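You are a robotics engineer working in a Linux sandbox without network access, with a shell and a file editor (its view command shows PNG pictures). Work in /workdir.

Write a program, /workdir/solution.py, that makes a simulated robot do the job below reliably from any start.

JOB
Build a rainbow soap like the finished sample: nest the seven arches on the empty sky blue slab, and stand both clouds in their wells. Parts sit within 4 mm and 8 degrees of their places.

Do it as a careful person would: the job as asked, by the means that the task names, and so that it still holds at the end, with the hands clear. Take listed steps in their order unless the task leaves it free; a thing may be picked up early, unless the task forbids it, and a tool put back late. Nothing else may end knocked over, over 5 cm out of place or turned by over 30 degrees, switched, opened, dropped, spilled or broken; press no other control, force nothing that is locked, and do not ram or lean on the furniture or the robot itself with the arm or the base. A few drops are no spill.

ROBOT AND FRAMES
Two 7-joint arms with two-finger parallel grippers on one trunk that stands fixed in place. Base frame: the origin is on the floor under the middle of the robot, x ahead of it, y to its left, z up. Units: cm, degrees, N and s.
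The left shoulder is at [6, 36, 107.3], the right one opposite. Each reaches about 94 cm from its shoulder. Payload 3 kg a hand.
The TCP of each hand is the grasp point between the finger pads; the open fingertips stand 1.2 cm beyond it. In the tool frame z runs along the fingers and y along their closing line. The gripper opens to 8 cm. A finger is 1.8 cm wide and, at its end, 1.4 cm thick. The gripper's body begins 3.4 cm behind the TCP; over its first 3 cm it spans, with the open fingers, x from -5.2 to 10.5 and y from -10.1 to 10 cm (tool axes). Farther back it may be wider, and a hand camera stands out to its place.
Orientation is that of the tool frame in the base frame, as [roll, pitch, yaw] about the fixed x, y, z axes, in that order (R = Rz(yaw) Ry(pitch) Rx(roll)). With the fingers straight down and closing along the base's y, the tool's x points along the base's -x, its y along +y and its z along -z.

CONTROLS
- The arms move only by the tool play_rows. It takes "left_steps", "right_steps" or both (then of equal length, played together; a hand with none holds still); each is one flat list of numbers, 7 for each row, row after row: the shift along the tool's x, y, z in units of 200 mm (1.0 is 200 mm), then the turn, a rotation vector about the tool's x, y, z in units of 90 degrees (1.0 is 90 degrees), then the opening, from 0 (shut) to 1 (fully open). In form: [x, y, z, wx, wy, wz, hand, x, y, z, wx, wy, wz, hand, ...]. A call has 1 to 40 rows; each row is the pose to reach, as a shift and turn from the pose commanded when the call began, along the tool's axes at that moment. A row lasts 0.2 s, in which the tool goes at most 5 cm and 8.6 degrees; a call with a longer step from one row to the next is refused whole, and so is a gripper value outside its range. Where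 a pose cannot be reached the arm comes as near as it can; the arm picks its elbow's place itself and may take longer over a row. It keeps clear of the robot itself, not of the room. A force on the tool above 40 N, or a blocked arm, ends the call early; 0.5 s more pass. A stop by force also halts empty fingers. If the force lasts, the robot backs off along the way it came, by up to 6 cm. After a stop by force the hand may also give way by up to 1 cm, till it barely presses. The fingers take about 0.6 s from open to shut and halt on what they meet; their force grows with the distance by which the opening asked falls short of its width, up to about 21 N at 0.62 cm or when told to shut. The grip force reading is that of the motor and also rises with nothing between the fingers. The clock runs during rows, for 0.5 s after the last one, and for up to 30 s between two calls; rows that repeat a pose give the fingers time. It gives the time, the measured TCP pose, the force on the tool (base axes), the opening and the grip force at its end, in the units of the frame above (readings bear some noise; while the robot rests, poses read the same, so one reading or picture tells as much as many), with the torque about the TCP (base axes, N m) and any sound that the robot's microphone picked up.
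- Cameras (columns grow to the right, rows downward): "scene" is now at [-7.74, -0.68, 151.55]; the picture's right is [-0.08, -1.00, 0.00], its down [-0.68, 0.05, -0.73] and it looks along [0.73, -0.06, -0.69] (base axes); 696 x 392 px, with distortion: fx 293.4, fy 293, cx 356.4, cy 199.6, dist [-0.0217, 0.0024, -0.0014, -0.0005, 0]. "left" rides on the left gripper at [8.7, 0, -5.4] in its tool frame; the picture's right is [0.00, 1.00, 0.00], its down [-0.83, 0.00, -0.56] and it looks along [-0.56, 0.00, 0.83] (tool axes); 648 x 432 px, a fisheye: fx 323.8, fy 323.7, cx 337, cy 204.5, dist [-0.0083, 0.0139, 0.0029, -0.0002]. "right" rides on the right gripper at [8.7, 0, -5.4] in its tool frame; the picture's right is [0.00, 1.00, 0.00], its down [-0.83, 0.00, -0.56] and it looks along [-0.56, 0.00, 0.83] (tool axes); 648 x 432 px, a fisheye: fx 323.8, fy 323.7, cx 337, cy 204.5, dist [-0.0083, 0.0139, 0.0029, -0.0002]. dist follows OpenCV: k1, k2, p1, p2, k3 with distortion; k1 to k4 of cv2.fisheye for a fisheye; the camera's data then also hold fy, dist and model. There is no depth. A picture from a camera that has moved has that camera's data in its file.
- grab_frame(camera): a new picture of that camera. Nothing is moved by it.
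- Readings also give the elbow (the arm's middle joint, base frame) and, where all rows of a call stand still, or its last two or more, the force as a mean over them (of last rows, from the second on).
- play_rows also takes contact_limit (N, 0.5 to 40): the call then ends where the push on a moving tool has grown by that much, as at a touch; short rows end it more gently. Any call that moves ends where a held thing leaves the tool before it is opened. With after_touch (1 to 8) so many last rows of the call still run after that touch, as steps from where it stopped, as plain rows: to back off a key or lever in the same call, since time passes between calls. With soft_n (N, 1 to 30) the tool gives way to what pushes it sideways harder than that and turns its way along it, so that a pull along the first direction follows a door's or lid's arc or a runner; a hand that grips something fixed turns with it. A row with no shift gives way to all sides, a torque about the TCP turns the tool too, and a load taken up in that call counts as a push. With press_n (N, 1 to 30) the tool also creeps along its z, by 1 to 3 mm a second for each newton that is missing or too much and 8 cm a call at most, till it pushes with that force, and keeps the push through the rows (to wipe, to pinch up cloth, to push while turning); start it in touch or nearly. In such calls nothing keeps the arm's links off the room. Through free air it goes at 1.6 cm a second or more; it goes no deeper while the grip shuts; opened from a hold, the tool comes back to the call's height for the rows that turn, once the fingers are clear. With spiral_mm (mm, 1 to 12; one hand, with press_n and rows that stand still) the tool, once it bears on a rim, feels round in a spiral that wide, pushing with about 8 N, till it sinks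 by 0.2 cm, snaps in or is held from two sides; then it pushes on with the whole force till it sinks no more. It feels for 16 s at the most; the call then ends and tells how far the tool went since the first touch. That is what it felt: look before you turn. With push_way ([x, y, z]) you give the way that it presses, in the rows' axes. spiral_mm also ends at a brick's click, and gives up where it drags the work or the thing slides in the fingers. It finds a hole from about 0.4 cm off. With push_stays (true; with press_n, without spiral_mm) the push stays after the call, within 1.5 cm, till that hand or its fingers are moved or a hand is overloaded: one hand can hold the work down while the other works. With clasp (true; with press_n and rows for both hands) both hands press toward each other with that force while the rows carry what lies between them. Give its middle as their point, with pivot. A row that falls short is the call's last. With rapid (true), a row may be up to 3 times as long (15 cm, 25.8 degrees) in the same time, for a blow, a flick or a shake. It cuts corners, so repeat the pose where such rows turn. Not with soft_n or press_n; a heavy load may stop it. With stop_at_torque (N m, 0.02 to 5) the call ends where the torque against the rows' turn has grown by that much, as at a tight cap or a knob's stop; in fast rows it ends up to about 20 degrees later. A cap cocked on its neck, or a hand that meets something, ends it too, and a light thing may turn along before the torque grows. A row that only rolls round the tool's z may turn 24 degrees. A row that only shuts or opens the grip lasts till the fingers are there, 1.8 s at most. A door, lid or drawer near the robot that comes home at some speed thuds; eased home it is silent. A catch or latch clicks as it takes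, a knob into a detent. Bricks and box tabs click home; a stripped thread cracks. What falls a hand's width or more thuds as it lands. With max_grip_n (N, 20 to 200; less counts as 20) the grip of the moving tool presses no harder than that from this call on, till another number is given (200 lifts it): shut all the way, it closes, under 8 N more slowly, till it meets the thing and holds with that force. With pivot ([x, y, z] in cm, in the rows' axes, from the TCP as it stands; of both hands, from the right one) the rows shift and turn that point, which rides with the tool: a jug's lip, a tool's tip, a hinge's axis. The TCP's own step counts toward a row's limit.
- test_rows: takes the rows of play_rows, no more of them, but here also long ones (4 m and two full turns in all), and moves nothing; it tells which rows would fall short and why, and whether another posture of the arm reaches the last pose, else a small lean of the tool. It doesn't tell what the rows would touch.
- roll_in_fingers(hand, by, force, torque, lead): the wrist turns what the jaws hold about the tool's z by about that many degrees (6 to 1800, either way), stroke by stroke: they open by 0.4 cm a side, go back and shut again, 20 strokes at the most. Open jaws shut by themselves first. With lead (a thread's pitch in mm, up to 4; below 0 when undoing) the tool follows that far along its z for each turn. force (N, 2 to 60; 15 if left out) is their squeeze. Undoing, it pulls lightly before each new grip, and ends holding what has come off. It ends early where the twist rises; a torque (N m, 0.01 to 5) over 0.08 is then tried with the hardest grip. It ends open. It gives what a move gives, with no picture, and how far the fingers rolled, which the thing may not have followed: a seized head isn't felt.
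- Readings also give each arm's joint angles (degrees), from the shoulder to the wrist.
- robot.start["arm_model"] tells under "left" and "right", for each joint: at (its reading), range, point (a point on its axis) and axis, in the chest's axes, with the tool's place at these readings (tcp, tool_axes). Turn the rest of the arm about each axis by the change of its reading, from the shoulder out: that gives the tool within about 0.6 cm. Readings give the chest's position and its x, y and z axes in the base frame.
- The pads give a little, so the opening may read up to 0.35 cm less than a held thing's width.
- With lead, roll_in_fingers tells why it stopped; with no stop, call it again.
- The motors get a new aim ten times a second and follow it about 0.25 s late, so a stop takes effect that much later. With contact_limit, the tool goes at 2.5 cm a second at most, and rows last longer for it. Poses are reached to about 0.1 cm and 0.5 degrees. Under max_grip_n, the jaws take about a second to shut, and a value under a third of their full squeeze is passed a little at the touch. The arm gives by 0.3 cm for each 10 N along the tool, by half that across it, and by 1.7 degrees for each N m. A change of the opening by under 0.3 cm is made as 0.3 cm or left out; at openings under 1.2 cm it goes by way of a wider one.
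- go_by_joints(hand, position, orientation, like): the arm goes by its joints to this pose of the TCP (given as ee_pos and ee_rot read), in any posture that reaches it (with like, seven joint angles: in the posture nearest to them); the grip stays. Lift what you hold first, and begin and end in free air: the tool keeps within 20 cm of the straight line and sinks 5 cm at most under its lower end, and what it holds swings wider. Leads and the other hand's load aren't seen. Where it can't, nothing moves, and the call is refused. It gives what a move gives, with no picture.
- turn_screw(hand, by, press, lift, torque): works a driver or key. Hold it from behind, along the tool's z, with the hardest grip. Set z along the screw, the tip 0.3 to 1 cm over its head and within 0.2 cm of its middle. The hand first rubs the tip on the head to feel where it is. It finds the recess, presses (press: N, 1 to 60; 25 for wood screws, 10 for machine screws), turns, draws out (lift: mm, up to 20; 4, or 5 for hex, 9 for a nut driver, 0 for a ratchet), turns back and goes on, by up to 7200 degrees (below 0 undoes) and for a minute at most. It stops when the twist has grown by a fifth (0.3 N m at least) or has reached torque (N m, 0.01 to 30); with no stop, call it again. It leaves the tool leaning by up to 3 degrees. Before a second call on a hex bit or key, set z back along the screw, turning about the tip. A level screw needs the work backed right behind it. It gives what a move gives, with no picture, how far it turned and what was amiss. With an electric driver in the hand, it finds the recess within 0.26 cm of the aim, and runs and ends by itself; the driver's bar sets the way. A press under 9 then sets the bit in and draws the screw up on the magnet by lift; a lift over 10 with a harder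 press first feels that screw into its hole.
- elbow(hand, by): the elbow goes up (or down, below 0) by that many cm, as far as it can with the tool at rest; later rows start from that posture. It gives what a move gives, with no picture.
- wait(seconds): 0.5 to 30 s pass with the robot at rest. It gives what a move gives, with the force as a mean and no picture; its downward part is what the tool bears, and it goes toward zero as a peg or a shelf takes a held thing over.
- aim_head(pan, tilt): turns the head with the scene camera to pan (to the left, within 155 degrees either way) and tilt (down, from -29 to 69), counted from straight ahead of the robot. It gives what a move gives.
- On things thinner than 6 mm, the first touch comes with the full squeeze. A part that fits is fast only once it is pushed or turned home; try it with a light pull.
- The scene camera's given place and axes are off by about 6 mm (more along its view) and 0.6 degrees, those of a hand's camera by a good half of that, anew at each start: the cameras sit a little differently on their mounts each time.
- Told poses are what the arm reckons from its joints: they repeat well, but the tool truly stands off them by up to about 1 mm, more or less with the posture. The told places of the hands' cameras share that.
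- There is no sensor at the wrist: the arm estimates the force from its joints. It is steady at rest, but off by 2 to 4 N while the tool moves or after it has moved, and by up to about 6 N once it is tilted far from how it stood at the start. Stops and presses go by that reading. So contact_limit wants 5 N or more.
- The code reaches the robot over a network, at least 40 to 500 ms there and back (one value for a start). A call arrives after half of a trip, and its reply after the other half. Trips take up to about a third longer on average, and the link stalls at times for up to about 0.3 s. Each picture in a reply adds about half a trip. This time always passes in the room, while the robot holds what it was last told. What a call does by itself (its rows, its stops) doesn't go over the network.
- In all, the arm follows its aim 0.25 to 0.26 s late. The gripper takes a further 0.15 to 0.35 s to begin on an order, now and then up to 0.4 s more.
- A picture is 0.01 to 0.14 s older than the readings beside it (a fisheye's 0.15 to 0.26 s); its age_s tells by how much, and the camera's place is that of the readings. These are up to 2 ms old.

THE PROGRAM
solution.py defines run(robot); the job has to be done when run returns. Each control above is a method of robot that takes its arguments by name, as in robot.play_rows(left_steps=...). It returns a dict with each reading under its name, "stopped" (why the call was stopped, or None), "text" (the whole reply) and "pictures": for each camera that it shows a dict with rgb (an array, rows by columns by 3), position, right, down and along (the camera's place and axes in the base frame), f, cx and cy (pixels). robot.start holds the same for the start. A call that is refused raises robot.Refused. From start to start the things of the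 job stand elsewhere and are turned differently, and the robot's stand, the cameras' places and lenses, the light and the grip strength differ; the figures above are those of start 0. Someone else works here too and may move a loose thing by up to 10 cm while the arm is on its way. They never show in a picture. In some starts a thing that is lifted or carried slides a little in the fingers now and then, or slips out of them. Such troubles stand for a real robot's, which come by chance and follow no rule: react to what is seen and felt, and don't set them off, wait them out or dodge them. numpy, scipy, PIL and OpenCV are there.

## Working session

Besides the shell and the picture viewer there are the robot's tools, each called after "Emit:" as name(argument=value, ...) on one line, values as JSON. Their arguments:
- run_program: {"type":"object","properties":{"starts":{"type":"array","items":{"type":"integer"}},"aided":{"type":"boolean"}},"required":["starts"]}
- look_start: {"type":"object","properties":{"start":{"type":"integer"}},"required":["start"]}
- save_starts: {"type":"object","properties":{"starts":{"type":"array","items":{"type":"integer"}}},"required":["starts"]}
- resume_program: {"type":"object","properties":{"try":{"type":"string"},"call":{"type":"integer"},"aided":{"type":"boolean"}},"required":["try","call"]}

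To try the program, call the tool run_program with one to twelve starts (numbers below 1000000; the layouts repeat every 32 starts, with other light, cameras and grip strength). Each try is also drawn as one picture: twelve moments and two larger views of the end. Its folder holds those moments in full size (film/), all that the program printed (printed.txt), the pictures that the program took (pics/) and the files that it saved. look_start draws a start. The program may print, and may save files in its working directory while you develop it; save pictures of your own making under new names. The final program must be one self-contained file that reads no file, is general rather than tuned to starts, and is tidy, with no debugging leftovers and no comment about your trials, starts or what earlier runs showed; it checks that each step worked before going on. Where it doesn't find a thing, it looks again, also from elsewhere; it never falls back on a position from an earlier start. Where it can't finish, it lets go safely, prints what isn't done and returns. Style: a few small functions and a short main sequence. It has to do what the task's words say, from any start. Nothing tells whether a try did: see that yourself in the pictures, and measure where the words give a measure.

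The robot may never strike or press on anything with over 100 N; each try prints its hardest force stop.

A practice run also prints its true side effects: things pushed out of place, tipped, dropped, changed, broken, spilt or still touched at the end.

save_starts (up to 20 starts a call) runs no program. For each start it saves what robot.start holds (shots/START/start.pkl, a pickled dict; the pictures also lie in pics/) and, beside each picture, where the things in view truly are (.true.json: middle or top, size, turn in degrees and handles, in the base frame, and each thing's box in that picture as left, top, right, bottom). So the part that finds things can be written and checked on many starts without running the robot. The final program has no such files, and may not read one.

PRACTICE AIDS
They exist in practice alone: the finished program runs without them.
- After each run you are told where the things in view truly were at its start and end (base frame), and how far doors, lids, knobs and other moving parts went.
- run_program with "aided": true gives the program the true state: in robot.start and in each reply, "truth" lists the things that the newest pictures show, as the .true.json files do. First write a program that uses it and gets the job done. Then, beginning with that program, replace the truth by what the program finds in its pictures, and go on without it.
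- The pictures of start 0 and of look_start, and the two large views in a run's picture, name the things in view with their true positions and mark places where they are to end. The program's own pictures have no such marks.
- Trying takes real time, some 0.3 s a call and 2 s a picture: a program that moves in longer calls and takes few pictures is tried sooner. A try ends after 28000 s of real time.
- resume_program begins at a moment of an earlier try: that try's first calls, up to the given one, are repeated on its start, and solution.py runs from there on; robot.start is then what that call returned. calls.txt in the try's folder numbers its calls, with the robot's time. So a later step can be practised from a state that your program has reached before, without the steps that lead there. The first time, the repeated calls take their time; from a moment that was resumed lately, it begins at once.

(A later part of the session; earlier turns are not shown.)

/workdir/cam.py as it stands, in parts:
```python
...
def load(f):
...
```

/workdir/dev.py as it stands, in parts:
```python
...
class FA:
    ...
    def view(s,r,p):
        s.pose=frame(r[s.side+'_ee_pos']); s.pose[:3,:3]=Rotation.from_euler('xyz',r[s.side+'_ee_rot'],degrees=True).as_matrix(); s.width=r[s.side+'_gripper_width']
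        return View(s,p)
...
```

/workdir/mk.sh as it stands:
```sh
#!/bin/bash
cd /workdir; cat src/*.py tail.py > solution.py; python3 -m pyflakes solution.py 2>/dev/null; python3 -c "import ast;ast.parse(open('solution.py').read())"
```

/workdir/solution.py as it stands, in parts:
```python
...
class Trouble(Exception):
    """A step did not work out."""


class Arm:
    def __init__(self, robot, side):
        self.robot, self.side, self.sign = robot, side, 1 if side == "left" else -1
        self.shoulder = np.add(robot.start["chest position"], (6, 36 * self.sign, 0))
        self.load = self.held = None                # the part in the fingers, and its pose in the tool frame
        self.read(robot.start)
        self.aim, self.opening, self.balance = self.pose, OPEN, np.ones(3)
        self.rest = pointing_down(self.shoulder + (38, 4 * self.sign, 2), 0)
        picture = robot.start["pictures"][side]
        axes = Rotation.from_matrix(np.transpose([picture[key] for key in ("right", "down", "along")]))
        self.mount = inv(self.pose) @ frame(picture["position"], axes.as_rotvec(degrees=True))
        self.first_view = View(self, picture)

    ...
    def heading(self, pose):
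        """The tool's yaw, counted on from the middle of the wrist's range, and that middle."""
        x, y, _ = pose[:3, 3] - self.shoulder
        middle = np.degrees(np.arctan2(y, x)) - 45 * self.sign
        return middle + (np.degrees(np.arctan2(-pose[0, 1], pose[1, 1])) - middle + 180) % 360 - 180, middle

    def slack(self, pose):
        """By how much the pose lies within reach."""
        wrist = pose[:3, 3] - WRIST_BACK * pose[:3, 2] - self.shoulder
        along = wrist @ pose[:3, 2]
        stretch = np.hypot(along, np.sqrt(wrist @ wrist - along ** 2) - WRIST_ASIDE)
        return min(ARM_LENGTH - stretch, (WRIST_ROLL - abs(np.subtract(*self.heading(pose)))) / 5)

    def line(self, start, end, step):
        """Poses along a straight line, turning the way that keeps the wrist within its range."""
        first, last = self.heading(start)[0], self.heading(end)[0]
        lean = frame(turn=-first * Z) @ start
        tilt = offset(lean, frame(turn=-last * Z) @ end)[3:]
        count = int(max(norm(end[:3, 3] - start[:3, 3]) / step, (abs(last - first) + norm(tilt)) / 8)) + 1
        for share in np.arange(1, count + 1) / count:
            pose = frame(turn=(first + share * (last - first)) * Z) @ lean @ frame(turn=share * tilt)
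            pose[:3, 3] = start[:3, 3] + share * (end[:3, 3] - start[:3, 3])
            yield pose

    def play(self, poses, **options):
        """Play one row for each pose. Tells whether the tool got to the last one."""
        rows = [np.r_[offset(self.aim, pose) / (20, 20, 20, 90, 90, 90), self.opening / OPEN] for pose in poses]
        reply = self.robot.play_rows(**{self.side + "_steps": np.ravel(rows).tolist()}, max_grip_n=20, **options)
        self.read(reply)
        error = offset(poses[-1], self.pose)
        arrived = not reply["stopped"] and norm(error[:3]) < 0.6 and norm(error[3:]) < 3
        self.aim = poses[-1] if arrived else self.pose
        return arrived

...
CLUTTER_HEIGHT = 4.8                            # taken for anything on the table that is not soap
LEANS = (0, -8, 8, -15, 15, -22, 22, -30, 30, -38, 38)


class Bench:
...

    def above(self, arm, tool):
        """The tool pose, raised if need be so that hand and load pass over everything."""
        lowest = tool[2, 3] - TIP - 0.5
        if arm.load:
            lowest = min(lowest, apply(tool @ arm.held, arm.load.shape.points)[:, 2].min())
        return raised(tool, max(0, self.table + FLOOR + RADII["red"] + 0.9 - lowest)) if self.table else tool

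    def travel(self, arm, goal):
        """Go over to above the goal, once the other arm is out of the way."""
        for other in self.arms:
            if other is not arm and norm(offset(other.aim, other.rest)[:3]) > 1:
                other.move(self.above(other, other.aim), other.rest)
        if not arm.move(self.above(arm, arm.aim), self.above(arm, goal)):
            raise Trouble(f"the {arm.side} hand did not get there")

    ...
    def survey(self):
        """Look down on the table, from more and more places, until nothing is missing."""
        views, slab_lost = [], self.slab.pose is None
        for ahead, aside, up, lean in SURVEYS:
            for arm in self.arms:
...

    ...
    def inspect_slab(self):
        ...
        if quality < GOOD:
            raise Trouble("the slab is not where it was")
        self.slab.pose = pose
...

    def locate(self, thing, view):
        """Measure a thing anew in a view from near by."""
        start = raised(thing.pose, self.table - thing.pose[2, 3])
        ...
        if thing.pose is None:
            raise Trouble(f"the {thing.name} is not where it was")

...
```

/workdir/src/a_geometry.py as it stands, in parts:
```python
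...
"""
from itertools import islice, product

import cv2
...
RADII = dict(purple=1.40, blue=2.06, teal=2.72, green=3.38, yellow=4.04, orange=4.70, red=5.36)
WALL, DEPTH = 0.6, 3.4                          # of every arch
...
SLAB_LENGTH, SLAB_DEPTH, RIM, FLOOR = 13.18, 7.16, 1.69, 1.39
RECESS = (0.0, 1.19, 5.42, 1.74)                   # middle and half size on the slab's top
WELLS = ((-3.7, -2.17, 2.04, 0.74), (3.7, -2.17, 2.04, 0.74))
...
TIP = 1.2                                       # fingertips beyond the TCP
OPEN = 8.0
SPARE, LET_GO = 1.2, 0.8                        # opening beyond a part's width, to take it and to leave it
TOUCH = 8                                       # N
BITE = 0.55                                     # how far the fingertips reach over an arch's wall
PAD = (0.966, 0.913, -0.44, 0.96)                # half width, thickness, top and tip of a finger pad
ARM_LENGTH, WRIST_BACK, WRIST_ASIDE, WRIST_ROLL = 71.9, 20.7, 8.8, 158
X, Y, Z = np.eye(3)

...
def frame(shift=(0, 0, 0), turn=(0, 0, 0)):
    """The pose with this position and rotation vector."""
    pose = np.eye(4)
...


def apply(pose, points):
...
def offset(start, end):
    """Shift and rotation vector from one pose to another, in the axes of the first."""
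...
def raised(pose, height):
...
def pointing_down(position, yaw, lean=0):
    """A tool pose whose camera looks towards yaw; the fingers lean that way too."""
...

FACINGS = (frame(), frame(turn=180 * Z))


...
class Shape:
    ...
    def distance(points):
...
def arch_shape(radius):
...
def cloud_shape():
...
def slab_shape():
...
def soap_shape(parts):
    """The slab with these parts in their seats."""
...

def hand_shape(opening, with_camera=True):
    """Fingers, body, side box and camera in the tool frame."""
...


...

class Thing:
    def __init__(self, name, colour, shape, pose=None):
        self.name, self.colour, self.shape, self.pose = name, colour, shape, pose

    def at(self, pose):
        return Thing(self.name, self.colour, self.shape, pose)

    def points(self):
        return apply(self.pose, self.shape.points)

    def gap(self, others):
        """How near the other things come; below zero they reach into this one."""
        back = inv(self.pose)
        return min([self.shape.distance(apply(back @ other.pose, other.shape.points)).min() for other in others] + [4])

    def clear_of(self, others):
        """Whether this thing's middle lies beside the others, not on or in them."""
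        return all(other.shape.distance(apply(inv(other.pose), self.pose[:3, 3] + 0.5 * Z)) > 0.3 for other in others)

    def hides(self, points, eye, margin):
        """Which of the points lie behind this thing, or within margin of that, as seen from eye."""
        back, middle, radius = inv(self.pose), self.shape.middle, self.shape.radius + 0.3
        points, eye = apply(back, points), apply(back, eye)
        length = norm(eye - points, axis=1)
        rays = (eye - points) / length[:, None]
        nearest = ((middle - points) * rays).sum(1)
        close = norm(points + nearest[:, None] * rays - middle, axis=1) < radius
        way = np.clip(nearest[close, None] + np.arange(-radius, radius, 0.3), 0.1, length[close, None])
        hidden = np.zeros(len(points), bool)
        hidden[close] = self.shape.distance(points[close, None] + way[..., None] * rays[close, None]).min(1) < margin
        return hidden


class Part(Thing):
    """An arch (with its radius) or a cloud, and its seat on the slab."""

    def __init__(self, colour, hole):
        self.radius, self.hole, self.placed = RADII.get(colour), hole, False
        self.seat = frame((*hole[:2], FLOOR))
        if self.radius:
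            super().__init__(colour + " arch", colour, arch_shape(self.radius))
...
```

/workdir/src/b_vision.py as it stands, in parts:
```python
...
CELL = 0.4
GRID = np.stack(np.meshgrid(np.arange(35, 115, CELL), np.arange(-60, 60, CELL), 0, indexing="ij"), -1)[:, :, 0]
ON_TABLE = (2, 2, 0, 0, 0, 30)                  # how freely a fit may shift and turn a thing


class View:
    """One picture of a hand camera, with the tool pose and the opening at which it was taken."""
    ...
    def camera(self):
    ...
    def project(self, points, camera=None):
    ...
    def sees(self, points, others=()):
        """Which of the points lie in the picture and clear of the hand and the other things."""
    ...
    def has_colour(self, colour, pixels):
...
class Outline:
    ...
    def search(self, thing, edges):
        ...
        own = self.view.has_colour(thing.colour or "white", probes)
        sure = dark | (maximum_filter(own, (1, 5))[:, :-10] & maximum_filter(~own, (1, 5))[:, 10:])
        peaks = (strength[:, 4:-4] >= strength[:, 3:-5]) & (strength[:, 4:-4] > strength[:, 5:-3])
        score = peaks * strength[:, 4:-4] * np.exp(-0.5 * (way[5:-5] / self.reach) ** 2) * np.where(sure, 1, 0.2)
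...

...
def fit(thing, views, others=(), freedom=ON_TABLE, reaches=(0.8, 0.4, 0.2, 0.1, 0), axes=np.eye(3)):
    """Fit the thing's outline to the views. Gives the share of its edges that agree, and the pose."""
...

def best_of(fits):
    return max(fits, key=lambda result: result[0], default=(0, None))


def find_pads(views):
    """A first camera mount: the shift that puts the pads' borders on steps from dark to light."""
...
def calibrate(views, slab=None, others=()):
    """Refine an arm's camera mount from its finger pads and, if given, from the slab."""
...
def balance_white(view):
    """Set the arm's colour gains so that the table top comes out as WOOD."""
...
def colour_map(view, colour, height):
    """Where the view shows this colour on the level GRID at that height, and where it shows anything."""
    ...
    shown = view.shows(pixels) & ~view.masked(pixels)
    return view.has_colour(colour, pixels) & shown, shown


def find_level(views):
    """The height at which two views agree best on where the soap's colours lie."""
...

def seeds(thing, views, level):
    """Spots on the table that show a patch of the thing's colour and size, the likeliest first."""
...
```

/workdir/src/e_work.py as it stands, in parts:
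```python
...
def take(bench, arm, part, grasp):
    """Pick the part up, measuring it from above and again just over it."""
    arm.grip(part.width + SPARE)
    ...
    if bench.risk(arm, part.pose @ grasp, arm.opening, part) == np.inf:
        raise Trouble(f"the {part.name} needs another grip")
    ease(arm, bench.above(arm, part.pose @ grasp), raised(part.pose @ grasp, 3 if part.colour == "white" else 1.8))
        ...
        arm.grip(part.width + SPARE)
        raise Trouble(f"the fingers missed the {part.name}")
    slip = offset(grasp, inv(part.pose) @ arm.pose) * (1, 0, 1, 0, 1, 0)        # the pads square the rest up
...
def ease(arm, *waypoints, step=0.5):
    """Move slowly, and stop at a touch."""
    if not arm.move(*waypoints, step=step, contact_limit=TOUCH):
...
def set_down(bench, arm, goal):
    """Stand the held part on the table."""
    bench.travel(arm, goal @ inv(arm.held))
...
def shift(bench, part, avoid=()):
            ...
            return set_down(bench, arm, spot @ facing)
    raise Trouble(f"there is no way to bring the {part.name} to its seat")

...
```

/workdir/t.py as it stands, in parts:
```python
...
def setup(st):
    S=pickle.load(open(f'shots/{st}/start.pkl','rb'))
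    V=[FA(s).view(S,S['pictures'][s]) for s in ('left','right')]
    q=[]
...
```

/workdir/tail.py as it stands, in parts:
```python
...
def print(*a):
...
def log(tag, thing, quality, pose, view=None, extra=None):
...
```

View /workdir/v/a.png

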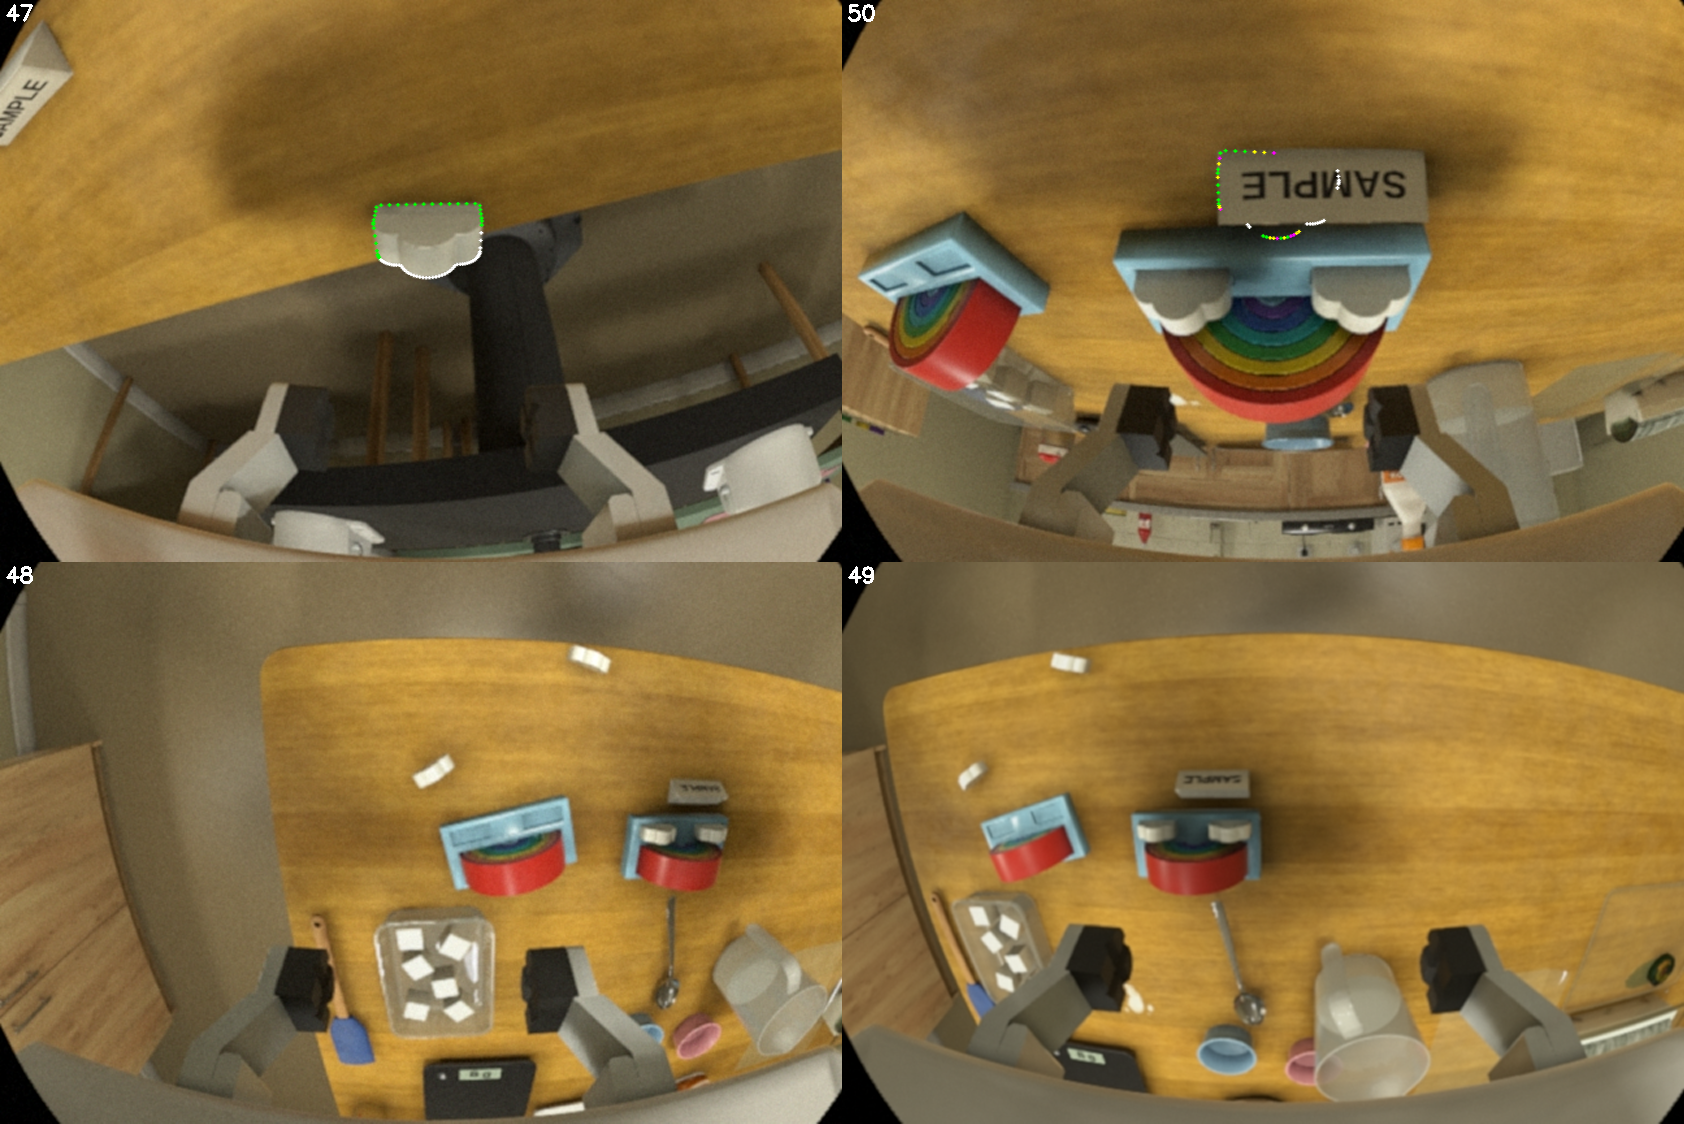

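```bash
cd /workdir && cp -r src src_v1 && python3 - <<'E'
import re
p='src/a_geometry.py'; s=open(p).read()
s=s.replace('''from itertools import islice, product
''','''from collections import namedtuple
from itertools import islice, product
''')
s=s.replace("BITE = 0.55                                     # how far","BITE = 0.6                                      # how far")
s=s.replace("PAD = (0.966, 0.913, -0.44, 0.96)                #","PAD = (0.966, 0.913, -0.52, 0.88)               #")
s=s.replace("RECESS = (0.0, 1.19, 5.42, 1.74)                   #","RECESS = (0.0, 1.19, 5.42, 1.74)                #")
s=s.replace('''ARM_LENGTH, WRIST_BACK''','''LEANS = (0, -8, 8, -15, 15, -22, 22, -30, 30, -38, 38)
ARM_LENGTH, WRIST_BACK''')
s=s.replace('''FACINGS = (frame(), frame(turn=180 * Z))
''','''def direction(start, end):
    """The level unit vector from one point towards another, and its yaw."""
    x, y = (end - start)[:2]
    return np.array([x, y, 0]) / np.hypot(x, y), np.degrees(np.arctan2(y, x))


def best_of(results):
    return max(results, key=lambda result: result[0], default=(0, None))


FACINGS = (frame(), frame(turn=180 * Z))
''')
s=s.replace('''def hand_shape(opening, with_camera=True):''','''@lru_cache
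def hand_shape(opening, with_camera=True):''')
s=s.replace('''from itertools import islice''','''from functools import lru_cache
from itertools import islice''')
i=s.index('class Thing:')
s=s[:i]+'''class Thing:
    def __init__(self, name, colour, shape, pose=None):
        self.name, self.colour, self.shape, self.pose = name, colour, shape, pose
        self.doubted = False

    def at(self, pose):
        return Thing(self.name, self.colour, self.shape, pose)

    def points(self):
        return apply(self.pose, self.shape.points)

    def middle(self):
        return apply(self.pose, self.shape.middle)

    def gap(self, others):
        """How near the other things come, up to 4; below zero they reach into this one."""
        back, middle = inv(self.pose), self.middle()
        near = [other for other in others if norm(other.middle() - middle) < self.shape.radius + other.shape.radius + 4]
        return min([self.shape.distance(apply(back @ other.pose, other.shape.points)).min() for other in near] + [4])

    def covers(self, spot):
        """Whether this thing stands on that spot of the table."""
        return self.shape.distance(apply(inv(self.pose), spot + 0.5 * Z)) < 0.3

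    def hides(self, points, eye, margin):
        """Which of the points lie behind this thing, or within margin of that, as seen from eye."""
        back, middle, radius = inv(self.pose), self.shape.middle, self.shape.radius + 0.3
        points, eye = apply(back, points), apply(back, eye)
        length = norm(eye - points, axis=1)
        rays = (eye - points) / length[:, None]
        nearest = ((middle - points) * rays).sum(1)
        close = norm(points + nearest[:, None] * rays - middle, axis=1) < radius
        way = np.clip(nearest[close, None] + np.arange(-radius, radius, 0.3), 0.1, length[close, None])
        hidden = np.zeros(len(points), bool)
        hidden[close] = self.shape.distance(points[close, None] + way[..., None] * rays[close, None]).min(1) < margin
        return hidden


# The tool's pose on a part, the part's width there, how the part is tilted to be set down, and a cost.
Grip = namedtuple("Grip", "pose width tilt cost")


class Part(Thing):
    """An arch (with its radius) or a cloud, its seat on the slab and the ways to hold it."""

    def __init__(self, colour, hole):
        self.radius, self.hole, self.seat = RADII.get(colour), hole, frame((*hole[:2], FLOOR))
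        self.placed, self.tries = False, 0
        if self.radius:
            super().__init__(colour + " arch", colour, arch_shape(self.radius))
        else:
            super().__init__("cloud", colour, cloud_shape())
        self.foot = self.shape.points[:, :2].max(0)
        self.on_face = frame(self.foot[1] * Z + self.shape.middle[2] * Y, 90 * X)
        self.grips = [self.by_faces(lean) if self.radius else self.by_ends(lean) for lean in LEANS]
        self.other_grips = [self.by_ends(side * lean, leg) for side, lean in product((-1, 1), (0, 42, 62, 90))
                            for leg in ((-1, 1) if 2 * self.foot[0] + SPARE > OPEN else (0,))]

    def by_faces(self, lean):
        pose = pointing_down((0, 0, 0), 0, lean) @ frame(-(self.radius - BITE + TIP) * Z)
        return Grip(pose, DEPTH, frame(), abs(lean) / 40)

    def by_ends(self, lean, leg=0):
        """A grip on both ends, or on one leg of a large arch. With a steep lean it rights a fallen part."""
        side = np.sign(lean) if abs(lean) > 40 else 0
        middle = (leg * (self.foot[0] - WALL / 2), -side * max(0.2, self.foot[1] - 1), 0.9)
        edge = side * self.foot[1] * Y
        tilt = frame(edge, -12 * side * X) @ frame(-edge) if abs(lean) < 90 else frame()
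        return Grip(pointing_down(middle, 90, lean) @ frame(-1.1 * Z), WALL + 0.3 if leg else 2 * self.foot[0],
                    tilt, abs(lean) / 40 + bool(self.radius))

    def way_in(self, shoulder):
        """Poses on the slab by which the part goes in: one corner first, which finds the walls by touch."""
        corner = np.sign(shoulder[:2] - self.seat[:2, 3])
        corner[1] = corner[1] if self.radius else -1
        snug = corner * (np.abs(self.hole[2:] - self.foot) < 0.2)
        pivot, tilt = np.r_[corner * self.foot, 0], np.degrees(np.arctan(0.2 / self.foot)) * snug

        def pose(x, y, z, tilted):
            turn = frame(turn=tilted[0] * tilt[0] * Y) @ frame(turn=-tilted[1] * tilt[1] * X)
            return self.seat @ frame(pivot + np.r_[snug * (x, y), z]) @ turn @ frame(-pivot)

        along = [pose(0.18, -0.18, 0.05, (1, 1)), pose(0.12, -0.18, 0.05, (0, 1))] if snug[0] else []
        return [pose(-0.18, -0.18, 0.8, (1, 1)), pose(-0.18, -0.18, 0.05, (1, 1)), *along,
                pose(0.12, 0.18, 0.05, (0, 1)), pose(0.12, 0.12, 0.05, (0, 0)), pose(0.12, 0.12, -0.02, (0, 0))]
'''
open(p,'w').write(s)

p='src/b_vision.py'; s=open(p).read()
s=s.replace('''ON_TABLE = (2, 2, 0, 0, 0, 30)                  # how freely a fit may shift and turn a thing
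''','''# How freely a fit may shift and turn a thing.
LEVEL, STANDING, LOOSE = (2, 2, 0, 0, 0, 30), (2, 2, 1, 0, 0, 30), (2, 2, 1, 15, 15, 30)
GOOD, SURE = 0.42, 0.65                         # shares of edges that agree in a true fit, and in no false one
''')
s=s.replace("ON_TABLE","LEVEL")
s=s.replace('''        sure = dark | (maximum_filter(own, (1, 5))[:, :-10] & maximum_filter(~own, (1, 5))[:, 10:])
''','''        darker = (colours[:, 10:].sum(2) < 0.7 * colours[:, :-10].sum(2)) & (thing.colour == "white")
        sure = dark | (maximum_filter(own, (1, 5))[:, :-10] & (maximum_filter(~own, (1, 5))[:, 10:] | darker))
''')
s=s.replace('''def best_of(fits):
    return max(fits, key=lambda result: result[0], default=(0, None))


''','')
s=s.replace('''    return view.has_colour(colour, pixels) & shown, shown
''','''    weight = view.read(pixels).min(2) if colour == "white" else 1       # the floor is pale too, but darker
    return weight * (view.has_colour(colour, pixels) & shown), shown
''')
i=s.index('def seeds(')
s=s[:i]+'''def seeds(thing, views, others, level):
    """Spots on the table that show a patch of the thing's colour and size, and no twin of it."""
    found, shown = np.sum([colour_map(view, thing.colour, level + thing.shape.middle[2]) for view in views], 0)
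    share, size = found / np.maximum(shown, 1), 0.4 * thing.shape.radius / CELL
    blobs = gaussian_filter(share, size) - gaussian_filter(share, 2 * size)
    peaks = (blobs == maximum_filter(blobs, 2 * size)) & (blobs > 0.04)
    twins = [other for other in others if other.name in (thing.name, "sample")]
    spots = GRID[peaks][np.argsort(-blobs[peaks])] + level * Z
    return [spot for spot in spots if not any(twin.covers(spot) for twin in twins)][:12 if thing.colour == "white" else 3]


def match(thing, spot, views, others, freedom, fallen=False):
    """The best fit of the thing near a spot, standing at any yaw or, if it may have fallen, lying."""
    views = sorted(views, key=lambda view: norm(view.camera()[:3, 3] - spot) + 99 * ~view.sees(spot[None] + Z)[0])
    starts = [frame(spot, yaw * Z) for yaw in range(0, 180, 30)]
    starts += [frame(spot, yaw * Z) @ thing.on_face for yaw in range(0, 360, 30) if fallen]
    _, pose = best_of(fit(thing.at(start), views[:2], others, freedom, (1.5, 0.8, 0.4)) for start in starts)
    quality, pose = fit(thing.at(pose), views[:2 + fallen], others, freedom)
    return quality * (thing.at(pose).gap(others) > -0.5), pose


def colour_share(thing, views, others=()):
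    """How much of the thing's outline the views show, and how much of that has the thing's colour."""
    shape, found = thing.shape, []
    edges = shape.edges[shape.edges[:, 4].any(1)]
    points = apply(thing.pose, edges[:, 0] + 0.15 * edges[:, 2])[::3]
    for view in views:
        pixels = view.project(points[view.sees(points, others)])
        found += list(view.has_colour(thing.colour, pixels[None])[0]) if len(pixels) else []
    return len(found) / len(points), sum(found) / max(len(found), 20)
'''
open(p,'w').write(s)
E
cat > src/c_arm.py <<'E'


# ---------------------------------------------------------------- moving

class Trouble(Exception):
    """A step did not work out."""


class Arm:
    def __init__(self, robot, side):
        self.robot, self.side, self.sign = robot, side, 1 if side == "left" else -1
        self.shoulder = np.add(robot.start["chest position"], (6, 36 * self.sign, 0))
        self.load = self.held = self.hold = None    # the part in the fingers, its pose in the tool frame, its grip
        self.read(robot.start)
        self.aim, self.opening, self.balance = self.pose, OPEN, np.ones(3)
        self.rest = pointing_down(self.shoulder + (38, 4 * self.sign, 2), 0)
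        picture = robot.start["pictures"][side]
        axes = Rotation.from_matrix(np.transpose([picture[key] for key in ("right", "down", "along")]))
        self.mount = inv(self.pose) @ frame(picture["position"], axes.as_rotvec(degrees=True))
        self.first_view = View(self, picture)

    def read(self, reply):
        turn = Rotation.from_euler("xyz", reply[self.side + "_ee_rot"], degrees=True)
        self.pose = frame(reply[self.side + "_ee_pos"], turn.as_rotvec(degrees=True))
        self.width = reply[self.side + "_gripper_width"]
        if self.load:
            self.load.pose = self.pose @ self.held

    def look(self):
        return View(self, self.robot.grab_frame(camera=self.side)["pictures"][self.side])

    def heading(self, pose):
        """The tool's yaw, counted on from the middle of the wrist's range, and that middle."""
        middle = direction(self.shoulder, pose[:3, 3])[1] - 45 * self.sign
        return middle + (np.degrees(np.arctan2(-pose[0, 1], pose[1, 1])) - middle + 180) % 360 - 180, middle

    def slack(self, pose):
        """By how much the pose lies within reach."""
        wrist = pose[:3, 3] - WRIST_BACK * pose[:3, 2] - self.shoulder
        along = wrist @ pose[:3, 2]
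        stretch = np.hypot(along, np.sqrt(wrist @ wrist - along ** 2) - WRIST_ASIDE)
        return min(ARM_LENGTH - stretch, (WRIST_ROLL - abs(np.subtract(*self.heading(pose)))) / 5)

    def line(self, start, end, step):
        """Poses along a straight line, turning the way that keeps the wrist within its range."""
        first, last = self.heading(start)[0], self.heading(end)[0]
        lean = frame(turn=-first * Z) @ start
        tilt = offset(lean, frame(turn=-last * Z) @ end)[3:]
        count = int(max(norm(end[:3, 3] - start[:3, 3]) / step, (abs(last - first) + norm(tilt)) / 8)) + 1
        for share in np.arange(1, count + 1) / count:
            pose = frame(turn=(first + share * (last - first)) * Z) @ lean @ frame(turn=share * tilt)
            pose[:3, 3] = start[:3, 3] + share * (end[:3, 3] - start[:3, 3])
            yield pose

    def play(self, poses, **options):
        """Play one row for each pose. Tells whether the tool got to the last one."""
        rows = [np.r_[offset(self.aim, pose) / (20, 20, 20, 90, 90, 90), self.opening / OPEN] for pose in poses]
        reply = self.robot.play_rows(**{self.side + "_steps": np.ravel(rows).tolist()}, max_grip_n=20, **options)
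        self.read(reply)
        error = offset(poses[-1], self.pose)
        arrived = not reply["stopped"] and norm(error[:3]) < 0.6 and norm(error[3:]) < 3
        self.aim = poses[-1] if arrived else self.pose
        if self.load and ("left the tool" in str(reply["stopped"]) or self.width < self.hold.width - 0.6):
            self.lose_load()
        return arrived

    def lose_load(self):
        part, self.load, self.load.pose = self.load, None, None
        raise Trouble(f"the {part.name} slipped out of the fingers")

    def move(self, *waypoints, step=3, **options):
        poses = [pose for ends in zip((self.aim, *waypoints), waypoints) for pose in self.line(*ends, step)]
        poses += poses[-1:] * 2
        return all(self.play(poses[first:first + 20], **options) for first in range(0, len(poses), 20))

    def ease(self, *waypoints, step=0.5):
        """Move slowly, and stop at a touch."""
        if not self.move(*waypoints, step=step, contact_limit=TOUCH):
            raise Trouble(f"the {self.side} hand was stopped on its way")

    def grip(self, opening):
        self.opening = min(opening, OPEN)
        self.play([self.aim] * 2)

    def let_go(self):
        """Open a little, and draw the fingers back."""
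        self.load = None
        self.grip(self.hold.width + LET_GO)
        self.ease(self.aim @ frame(-2 * Z))
E
sed -i 's/        part, self.load, self.load.pose = self.load, None, None/        part, self.load = self.load, None\n        part.pose = None/' src/c_arm.py
cat > src/d_bench.py <<'E'


# ---------------------------------------------------------------- the table and what is on it

SURVEYS = ((64, -18, 2, -15), (50, -30, -6, -20), (72, -10, -8, 0), (60, 0, -6, -10))  # from the shoulder; lean
CLUTTER_HEIGHT = 4.8                            # taken for anything on the table that is not soap


class Bench:
    def __init__(self, robot):
        self.arms = [Arm(robot, side) for side in ("right", "left")]
        self.parts = [Part(colour, RECESS) for colour in RADII] + [Part("white", well) for well in WELLS]
        self.slab = Thing("slab", "sky", slab_shape())
        self.sample = Thing("sample", "sky", soap_shape(self.parts))
        self.table = self.clutter = self.room = self.headroom = None

    def things(self):
        return [self.sample, self.slab, *(part for part in self.parts[::-1] if not part.placed)]

    def others(self, *these):
        return [thing for thing in self.things() if thing.pose is not None and thing not in these]

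    def missing(self):
        return [thing for thing in self.things() if thing.pose is None]

    def placed(self):
        return [part for part in self.parts if part.placed]

    def mark(self, part, placed):
        part.placed = placed
        self.slab.shape = soap_shape(self.placed())

    def free_arms(self, spot):
        """The arms with empty fingers, the one nearest to the spot last."""
        return sorted((arm for arm in self.arms if not arm.load), key=lambda arm: -norm(arm.shoulder - spot))

    def above(self, arm, tool):
        """The tool pose, raised if need be so that hand and load pass over the finished soap."""
        lowest = apply(tool, hand_shape(OPEN).points)[:, 2].min()
        if arm.load:
            lowest = min(lowest, apply(tool @ arm.held, arm.load.shape.points)[:, 2].min())
        return raised(tool, max(0, self.table + FLOOR + RADII["red"] + 1 - lowest)) if self.table else tool

    def park(self, arm):
        if norm(offset(arm.aim, arm.rest)[:3]) > 1:
            arm.move(self.above(arm, arm.aim), arm.rest)

    def travel(self, arm, goal):
        """Go over to above the goal, once the other arm is out of the way."""
        self.park(self.arms[1 - self.arms.index(arm)])
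        if not arm.move(self.above(arm, arm.aim), self.above(arm, goal)):
            raise Trouble(f"the {arm.side} hand did not get there")

    def look_around(self, arm, middle):
        """Three views of a spot, from near by."""
        way, yaw = direction(arm.shoulder, middle)
        spot = middle - way * max(2, norm((middle - arm.shoulder)[:2]) - 77)
        views = []
        for turn in (-75, 0, 75):
            self.travel(arm, pointing_down((*spot[:2], self.table + 13), yaw + turn))
            views.append(arm.look())
        return views


# ---------------------------------------------------------------- finding things

def survey(bench):
    """Look down on the table, from more and more places, until nothing is missing."""
    views, found = [], []
    for ahead, aside, up, lean in SURVEYS:
        for arm in sorted(bench.arms, key=lambda arm: arm.aim[2, 3]):
            arm.move(bench.above(arm, arm.aim), pointing_down(arm.shoulder + (ahead, aside * arm.sign, up), 0, lean))
        views += [arm.look() for arm in bench.arms]
        if bench.table is None:
            get_bearings(bench, views)
        forget_moved(bench, views, [thing for thing in bench.others() if thing not in found])
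        found += [thing for thing in bench.missing() if search(bench, thing, views)]
        if not bench.missing():
            break
    if bench.slab.pose is None:
        raise Trouble("the empty slab was not found")
    if bench.slab in found:
        inspect_slab(bench)
    for part in bench.missing():
        if part is not bench.sample:
            seek(bench, part, views)
    map_clutter(bench, views)


def get_bearings(bench, views):
    for view in views:
        balance_white(view)
        find_pads([view, view.arm.first_view])
        calibrate([view, view.arm.first_view])
    bench.table = find_level(views) - 1.2
    views += [arm.first_view for arm in bench.arms]


def forget_moved(bench, views, things):
    """Forget the places of those things that should be in plain sight and are not."""
    for thing in things:
        seen, share = colour_share(thing, views, bench.others(thing))
        log("share", thing, share, None, views[0], (round(seen, 2),)) if seen > 0.3 and share < 0.5 else None
        if seen > 0.4 and share < 0.25 and not any(arm.load is thing for arm in bench.arms):
            thing.pose, thing.doubted = None, True


def search(bench, thing, views):
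    """Find a thing that stands on the table and shows well. The sample is known by its red arch."""
    others, table = bench.others(), bench.table
    if thing is bench.sample:
        red = bench.parts[len(RADII) - 1]
        arches = [match(red, spot, views, others, STANDING) for spot in seeds(red, views, others, table + FLOOR)]
        poses = [(quality, pose @ facing @ inv(red.seat)) for (quality, pose), facing in product(arches, FACINGS)]
        fits = [(quality * colour_share(thing.at(pose), views, [red.at(pose @ red.seat)])[1], pose) for quality, pose in poses]
    else:
        freedom = STANDING if thing is bench.slab else LEVEL
        fits = [match(thing, spot, views, others, freedom) for spot in seeds(thing, views, others, table)]
    quality, pose = best_of(fits)
    log("search", thing, quality, pose, None, sorted(round(float(q), 2) for q, _ in fits)[-3:-1])
    if quality > (SURE if thing in bench.parts else GOOD):
        thing.pose = pose
        bench.table = pose[2, 3] if thing is bench.slab else table
    return thing.pose is not None


def seek(bench, part, views):
    """Look closely at the likeliest spots for a part that may have fallen, even onto the slab."""
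    others = bench.others()

    def matches(views, spots, freedom):
        return [match(part, spot + RIM * Z * bench.slab.covers(spot), views, others, freedom, True) for spot in spots]

    guesses = matches(views, seeds(part, views, others, bench.table), LEVEL)
    for _, guess in sorted((guess for guess in guesses if guess[0] > 0.2), key=lambda guess: -guess[0])[:3]:
        middle = np.r_[part.at(guess).middle()[:2], bench.table]
        near = bench.look_around(bench.free_arms(middle)[-1], middle)
        spots = [spot for spot in seeds(part, near, others, bench.table) if norm(spot - middle) < 6]
        quality, pose = best_of(matches(near, [middle, *spots[:1]], LOOSE))
        log("seek", part, quality, pose, near[1], (round(_, 2),))
        if quality > 0.55:
            part.pose = pose
            return


def inspect_slab(bench):
    """Look at the slab from near by: which way it faces, how high the table is, how the cameras sit."""
    slab, guess, levels = bench.slab, bench.slab.pose, []
    for arm in bench.free_arms(slab.middle()):
        slab.pose = None
        views = bench.look_around(arm, guess[:3, 3])
        quality, guess = best_of(fit(slab.at(guess @ facing), views, bench.others(), STANDING) for facing in FACINGS)
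        if quality < GOOD:
            raise Trouble("the slab is not where it was")
        slab.pose = guess
        calibrate(views, slab, bench.others(slab))
        levels.append(slab.pose[2, 3])
        log("inspect", slab, quality, slab.pose, views[1], arm.side)
    for thing in bench.others(slab):
        thing.pose = raised(thing.pose, np.mean(levels) - bench.table)
    bench.table = slab.pose[2, 3] = np.mean(levels)


def map_clutter(bench, views):
    """Note where the table is free, and where it is covered by other things than soap."""
    def cover(cells):
        return cv2.fillConvexPoly(np.zeros(GRID.shape[:2], np.uint8), cv2.convexHull(np.int32(cells[:, ::-1] + 0.5)), 1)

    def trimmed(cells, size):
        return cv2.morphologyEx(np.uint8(cells), cv2.MORPH_OPEN, np.ones((size, size)))

    bare = np.any([colour_map(view, "wood", bench.table)[0] for view in views], 0)
    top = cover(np.argwhere(trimmed(bare, 10)))
    for thing in bench.others(*(arm.load for arm in bench.arms)):
        bare |= maximum_filter(cover((thing.points()[:, :2] - GRID[0, 0, :2]) / CELL), 5) > 0
    clutter = trimmed(top & ~bare, 4)
    bench.room, bench.headroom = (CELL * cv2.distanceTransform(free, cv2.DIST_L2, 5) for free in (top - clutter, 1 - clutter))
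    bench.clutter = GRID[::2, ::2][clutter[::2, ::2] > 0] + (bench.table + CLUTTER_HEIGHT) * Z


def locate(bench, thing, view, least=GOOD):
    """Measure a thing anew in a view from near by."""
    quality, pose = fit(thing, [view], bench.others(thing))
    log("locate", thing, quality, pose, view)
    thing.pose = pose if quality > least else None
    if thing.pose is None:
        raise Trouble(f"the {thing.name} is not where it was")


def check_neighbours(bench, view, *these):
    """Make sure, once for each, that no thing near the hand has been moved."""
    near = [thing for thing in bench.others(*these) if norm((thing.middle() - view.tool[:3, 3])[:2]) < 20 and not thing.doubted]
    forget_moved(bench, [view], near)
    for thing in near:
        if thing.pose is None:
            raise Trouble(f"the {thing.name} has been moved")
E
cat > src/e_plan.py <<'E'


# ---------------------------------------------------------------- planning

# A way to move a part: by which arm and grip, and which way round it is at the start and at the goal.
Route = namedtuple("Route", "risk arm grip start_facing goal_facing")


def risk(bench, arm, tool, opening, others, margin=0.6):
    """How near the hand comes to the end of its reach or to things; infinite if it is too near."""
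    hand = Thing("hand", None, hand_shape(opening), tool)
    if arm.slack(tool) < margin or hand.points()[:, 2].min() < bench.table - 0.1:
        return np.inf
    gap = hand.gap(others)
    near = bench.clutter[norm(bench.clutter - tool[:3, 3], axis=1) < 14]
    clutter = hand.shape.distance(apply(inv(tool), near)).min(initial=1)
    return np.inf if gap < 0.1 else 3 * max(0, 0.6 - gap) + max(0, 0.3 - clutter) + 0.5 / arm.slack(tool)


def safest_facing(bench, arm, poses, grasp, opening, others, margin=0.6):
    """The risk of holding a part at all these poses, and the way round that makes it least."""
    risks = [max(risk(bench, arm, pose @ facing @ grasp, opening, others, margin) for pose in poses) for facing in FACINGS]
    return min(risks), FACINGS[np.argmin(risks)]


def seating(part, slab, arm):
    """The most tilted and the last pose of the part on its way in."""
    way = part.way_in(apply(inv(slab), arm.shoulder))
    return [slab @ way[1], slab @ way[-1]]


def routes(bench, part, start, goal=None):
    """The ways to take the part in one grip from start to a goal, or else to its seat; the best first."""
    found, others = [], bench.others(part)
    for arm, grip in product(bench.arms, part.grips if goal is None else part.grips + part.other_grips):
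        taking, start_facing = safest_facing(bench, arm, [start], grip.pose, grip.width + SPARE, others)
        if taking < np.inf:
            goals = seating(part, bench.slab.pose, arm) if goal is None else [goal]
            leaving, goal_facing = safest_facing(bench, arm, goals, grip.tilt @ grip.pose, grip.width + LET_GO, others)
            found.append(Route(taking + leaving + grip.cost, arm, grip, start_facing, goal_facing))
    return sorted((route for route in found if route.risk < np.inf), key=lambda route: route.risk)


def free_spots(bench, part, avoid=()):
    """Spots of bare table with room for the part; first those in easy reach and far from clutter."""
    cells = bench.room[::5, ::5] > part.foot[0] + 1.5
    spots, others = GRID[::5, ::5][cells] + bench.table * Z, [*bench.others(part), *avoid]
    far = np.max([norm(spots - arm.shoulder, axis=1) for arm in bench.arms], 0)
    crowded = np.maximum(0, 14 - bench.headroom[::5, ::5][cells])
    for spot in spots[np.argsort(np.maximum(far, 70) + 2 * crowded + 0.3 * norm(spots - part.middle(), axis=1))]:
        if not any(other.covers(spot) for other in others):
            poses = [frame(spot, yaw * Z) for yaw in (90, 0, 45, 135)]
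            yield from (pose for pose in poses if part.at(pose).gap(others) > 2.4)


def within_reach(bench, pose, margin):
    """Whether every part could be seated, were the slab at this pose."""
    for count, part in enumerate(bench.parts):
        others = [Thing("soap", None, soap_shape(bench.parts[:count]), pose), *bench.others(bench.slab, *bench.parts)]
        if all(safest_facing(bench, arm, seating(part, pose, arm), grip.pose, grip.width + LET_GO, others, margin)[0] == np.inf
               for grip, arm in product(part.grips, bench.arms)):
            return False
    return True


def plan_pull(bench):
    """The shortest pull that brings all seats within reach and keeps the slab off the sample and the clutter."""
    slab = bench.slab
    ways = [direction(slab.middle(), arm.shoulder)[0] for arm in bench.arms] + [-X]
    for length, way in product(range(2, 16), ways):
        swept = [slab.at(frame(step * way) @ slab.pose) for step in range(1, length + 1)]
        if (min(thing.gap(bench.others(slab, *bench.parts)) for thing in swept) > 1 and bench.room_at(swept[-1].points()) > 0.5
                and within_reach(bench, swept[-1].pose, 1.8)):
            return length * way, swept
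    raise Trouble("the slab cannot be brought within reach")


def plan_hook(bench, pull):
    """The arm and the tool pose that put both fingertips into the slab's recess for this pull."""
    slab, hooks = bench.slab, []
    others = bench.others(slab)
    for arm, yaw, lean in product(bench.arms, (90, -90), LEANS):
        tips = pointing_down((0, RECESS[1], FLOOR + 0.08 + 0.9 * abs(np.sin(np.radians(lean)))), yaw, lean)
        tool = slab.pose @ tips @ frame(-TIP * Z)
        worst = max(risk(bench, arm, frame(share * pull) @ tool, HOOK, others) for share in (0, 0.5, 1))
        hooks.append((-worst - abs(abs(lean) - 15) / 40, arm, inv(slab.pose) @ tool))
    safety, arm, hook = best_of(hooks)
    if safety == -np.inf:
        raise Trouble("the fingers cannot reach the slab's recess")
    return arm, hook
E
git mv 2>/dev/null; rm src/e_work.py
cat > src/f_work.py <<'E'


# ---------------------------------------------------------------- handling

def take(bench, part, route):
    """Pick the part up, measuring it from above and again just over it."""
    arm, grip = route.arm, route.grip
    part.pose, part.tries = part.pose @ route.start_facing, part.tries + 1
    arm.grip(grip.width + SPARE)
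    bench.travel(arm, part.pose @ grip.pose)
    view = arm.look()
    locate(bench, part, view)
    check_neighbours(bench, view, part)
    if risk(bench, arm, part.pose @ grip.pose, arm.opening, bench.others(part), 0.3) == np.inf:
        raise Trouble(f"the {part.name} needs another grip")
    clearance = part.points()[:, 2].max() + 1.2 - apply(part.pose @ grip.pose, TIP * Z)[2]
    arm.ease(bench.above(arm, part.pose @ grip.pose), raised(part.pose @ grip.pose, clearance))
    locate(bench, part, arm.look(), 0.28)
    arm.ease(raised(part.pose @ grip.pose, clearance - 0.8), part.pose @ grip.pose)
    arm.grip(0)
    if abs(arm.width - grip.width + 0.1) > 0.4:
        arm.grip(grip.width + SPARE)
        raise Trouble(f"the fingers missed the {part.name}")
    off = offset(grip.pose, inv(part.pose) @ arm.pose) * (1, 0, 1, 0, 1, 0)     # the pads square the rest up
    arm.load, arm.held, arm.hold = part, inv(grip.pose @ frame(off[:3], off[3:])), grip
    log("taken", part, 0, arm.pose @ arm.held, None, (arm.side, arm.width))


def check_load(bench, arm, view):
    """Measure how far the part has slid in the fingers."""
    part, axes = arm.load, arm.pose[:3, :3]
    freedom = (0.5, 0.05, 0.5, 0.5, 0 if part.radius else 3, 0.5)
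    quality, pose = best_of(fit(part, [view], bench.others(part), freedom, reaches, axes)
                            for reaches in ((0.4, 0.2, 0.1, 0), (1.2, 0.8, 0.4, 0.2, 0.1, 0)))
    slid = (pose - part.pose)[:3, 3] @ axes * (1, 0, 1)
    log("load", part, quality, pose, view, np.r_[slid, offset(part.pose, pose)[3:]])
    if quality > GOOD:
        arm.held = frame(slid) @ arm.held
        part.pose = arm.pose @ arm.held


def seat(bench, arm, facing):
    """Set the held part into its seat, let go and see that it sits."""
    part, slab = arm.load, bench.slab

    def tool(pose):
        return slab.pose @ pose @ facing @ inv(arm.held)

    def look():
        view = arm.look()
        check_load(bench, arm, view)
        locate(bench, slab, view)
        return view

    bench.travel(arm, tool(part.seat))
    check_neighbours(bench, look(), part, slab)
    arm.ease(bench.above(arm, tool(part.seat)), tool(part.seat @ frame((0, 0 if part.radius else -0.3, 2.2))))
    look()
    path = [tool(pose) for pose in part.way_in(apply(inv(slab.pose), arm.shoulder))]
    arm.ease(path[0])
    arm.ease(*(pose for pose in path[1:] for _ in range(3)), step=0.3)
    log("seated", part, 0, part.pose, None, offset(path[-1], arm.pose))
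    arm.let_go()
    view = arm.look()
    locate(bench, slab, view, 0.28)
    verify(bench, part, [view], 0.12 if part.tries < 3 else 0.25)


def verify(bench, part, views, highest):
    """Mark the part as placed if it is seen to sit in its seat."""
    bench.mark(part, False)
    place = bench.slab.pose @ part.seat
    quality, pose = fit(part.at(place), views, bench.others(part), (0.5, 0.5, 0.3, 5, 0 if part.radius else 3, 5))
    error = offset(place, pose)
    log("verify", part, quality, pose, views[0], error)
    part.pose = pose if quality > GOOD else None
    if quality < GOOD or error[2] > highest or norm(error[:2]) > 0.35 or norm(error[3:]) > 6:
        raise Trouble(f"the {part.name} does not sit in its seat")
    bench.mark(part, True)


def set_down(bench, arm, goal):
    """Stand the held part on the table."""
    goal = goal @ arm.hold.tilt
    bench.travel(arm, goal @ inv(arm.held))
    check_load(bench, arm, arm.look())
    arm.move(bench.above(arm, goal @ inv(arm.held)), goal @ inv(arm.held), step=0.5, contact_limit=TOUCH)
    arm.load.pose = arm.load.pose @ inv(arm.hold.tilt)
    arm.let_go()


def put_aside(bench):
    """Empty the fingers, if they hold a part, onto a free spot."""
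    for arm in bench.arms:
        part = arm.load
        for rest in (frame(), part.on_face) if part else ():
            for spot in islice(free_spots(bench, part), 100):
                danger, facing = safest_facing(bench, arm, [spot @ rest], arm.hold.tilt @ inv(arm.held),
                                               arm.hold.width + LET_GO, bench.others(part))
                if danger < 1:
                    return set_down(bench, arm, spot @ rest @ facing)
        if part:
            raise Trouble(f"there is no free spot for the {part.name}")


def shift(bench, part, avoid=()):
    """Move the part to a free spot, upright if it can be done in one grip. Tells whether it was moved."""
    spots = list(islice(free_spots(bench, part, avoid), 60))
    lying = [frame(spot[:3, 3], -90 * Z) @ part.on_face for spot in spots if part.pose[2, 2] < 0.7]
    for goal in spots + [goal for goal in lying if part.at(goal).gap([*bench.others(part), *avoid]) > 2.4]:
        ways = routes(bench, part, part.pose, goal)
        if ways and (avoid or goal[2, 2] < 0.7 or routes(bench, part, goal)):
            route = choose(part, ways)
            log("shift", part, len(ways), goal, None, (round(route.risk, 2), route.arm.side))
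            take(bench, part, route)
            set_down(bench, route.arm, goal @ route.goal_facing)
            return True
    return False


def choose(part, ways):
    """The best route, or the next ones once it has been tried twice."""
    return ways[part.tries // 2 % len(ways)]


def pull_slab(bench):
    """Clear the way, hook two fingertips into the recess and draw the empty slab nearer."""
    slab = bench.slab
    pull, swept = plan_pull(bench)
    log("pull", slab, 0, None, None, pull)
    for part in bench.parts:
        if part.pose is not None and part.gap(swept) < 2.2 and not shift(bench, part, swept):
            raise Trouble(f"the {part.name} is in the slab's way")
    arm, hook = plan_hook(bench, pull)
    arm.grip(HOOK)
    bench.travel(arm, slab.pose @ hook)
    locate(bench, slab, arm.look())
    arm.ease(bench.above(arm, slab.pose @ hook), slab.pose @ hook)
    arm.ease(frame(pull * (1 + 0.8 / norm(pull))) @ arm.aim, step=0.4)
    slab.pose = frame(pull) @ slab.pose
    arm.ease(frame(-0.3 * pull / norm(pull)) @ arm.aim, raised(arm.aim, 4))
    locate(bench, slab, arm.look())


def make_way(bench, part):
    """Shift the part, or else the neighbour that is most in the hand's way."""
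    hand = Thing("hand", None, hand_shape(OPEN), pointing_down(part.middle() + TIP * Z, direction(0, part.pose[:3, 0])[1]))
    neighbours = sorted((other for other in bench.others(part) if other in bench.parts), key=lambda other: hand.gap([other]))
    if not shift(bench, part) and not any(shift(bench, other, [hand]) for other in neighbours[:3]):
        raise Trouble(f"there is no way to bring the {part.name} to its seat")


def add(bench, part):
    """Bring one part to its seat, by way of a free spot if need be."""
    if part.pose is None:
        raise Trouble(f"the {part.name} was not found")
    for _ in range(5):
        ways = routes(bench, part, part.pose)
        log("routes", part, len(ways), None, None, [(round(float(r.risk), 2), r.arm.side, round(r.grip.cost * 40)) for r in ways[:2]])
        if ways:
            route = choose(part, ways)
            take(bench, part, route)
            return seat(bench, route.arm, route.goal_facing)
        make_way(bench, part)
    raise Trouble(f"there is no way to bring the {part.name} to its seat")


def review(bench):
    """Look the soap over. The outermost arch can only sit well if those within it do."""
    placed, slab = bench.placed(), bench.slab
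    if placed:
        views = bench.look_around(bench.free_arms(slab.middle())[-1], slab.middle())
        quality, slab.pose = fit(slab, views, bench.others(slab))
        if quality < GOOD:
            slab.pose = None
            raise Trouble("the slab is not where it was")
        for part in placed[:len(RADII)][-1:] + placed[len(RADII):]:
            verify(bench, part, views, 0.25)


def build(bench):
    """Take stock, add whatever is still lacking, and look the result over."""
    survey(bench)
    put_aside(bench)
    review(bench)
    if not bench.placed() and not within_reach(bench, bench.slab.pose, 1):
        pull_slab(bench)
    for part in bench.parts:
        if not part.placed:
            add(bench, part)
    review(bench)


def leave(bench):
    """Lower and release what is still held, clear the hands and tell what is not done."""
    for arm in bench.arms:
        with suppress(Trouble):
            if arm.load:
                drop = arm.load.points()[:, 2].min() - bench.table
                arm.move(raised(arm.aim, -drop), step=0.5, contact_limit=TOUCH)
                arm.let_go()
        bench.park(arm)
    for part in bench.parts:
        if not part.placed:
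            print(f"Not done: the {part.name} is not in its place.")


def run(robot):
    bench = Bench(robot)
    for _ in range(ATTEMPTS):
        try:
            build(bench)
            break
        except (Trouble, robot.Refused) as trouble:
            print(f"Trouble: {trouble}.")
    leave(bench)
E
python3 - <<'E'
p='/workdir/src/a_geometry.py'; s=open(p).read()
s=s.replace('from functools','from contextlib import suppress\nfrom functools')
s=s.replace('TOUCH = 8 ','HOOK = 7.0                                      # opening at which both fingertips fit into the recess\nTOUCH = 8 ')
s=s.replace('X, Y, Z = np.eye(3)','ATTEMPTS = 10\nX, Y, Z = np.eye(3)')
open(p,'w').write(s)
p='/workdir/src/d_bench.py'; s=open(p).read()
s=s.replace('''    def above(self, arm, tool):''','''    def room_at(self, points):
        """How far these points all lie from clutter and from the table's edge."""
        cells = np.clip((points[:, :2] - GRID[0, 0, :2]) / CELL + 0.5, 0, np.subtract(self.room.shape, 1)).astype(int)
        return self.room[cells[:, 0], cells[:, 1]].min()

    def above(self, arm, tool):''')
open(p,'w').write(s)
E
./mk.sh; wc -l src/*.py
```

```text
  311 src/a_geometry.py
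  215 src/b_vision.py
   90 src/c_arm.py
  201 src/d_bench.py
   90 src/e_plan.py
  216 src/f_work.py
 1123 total
```

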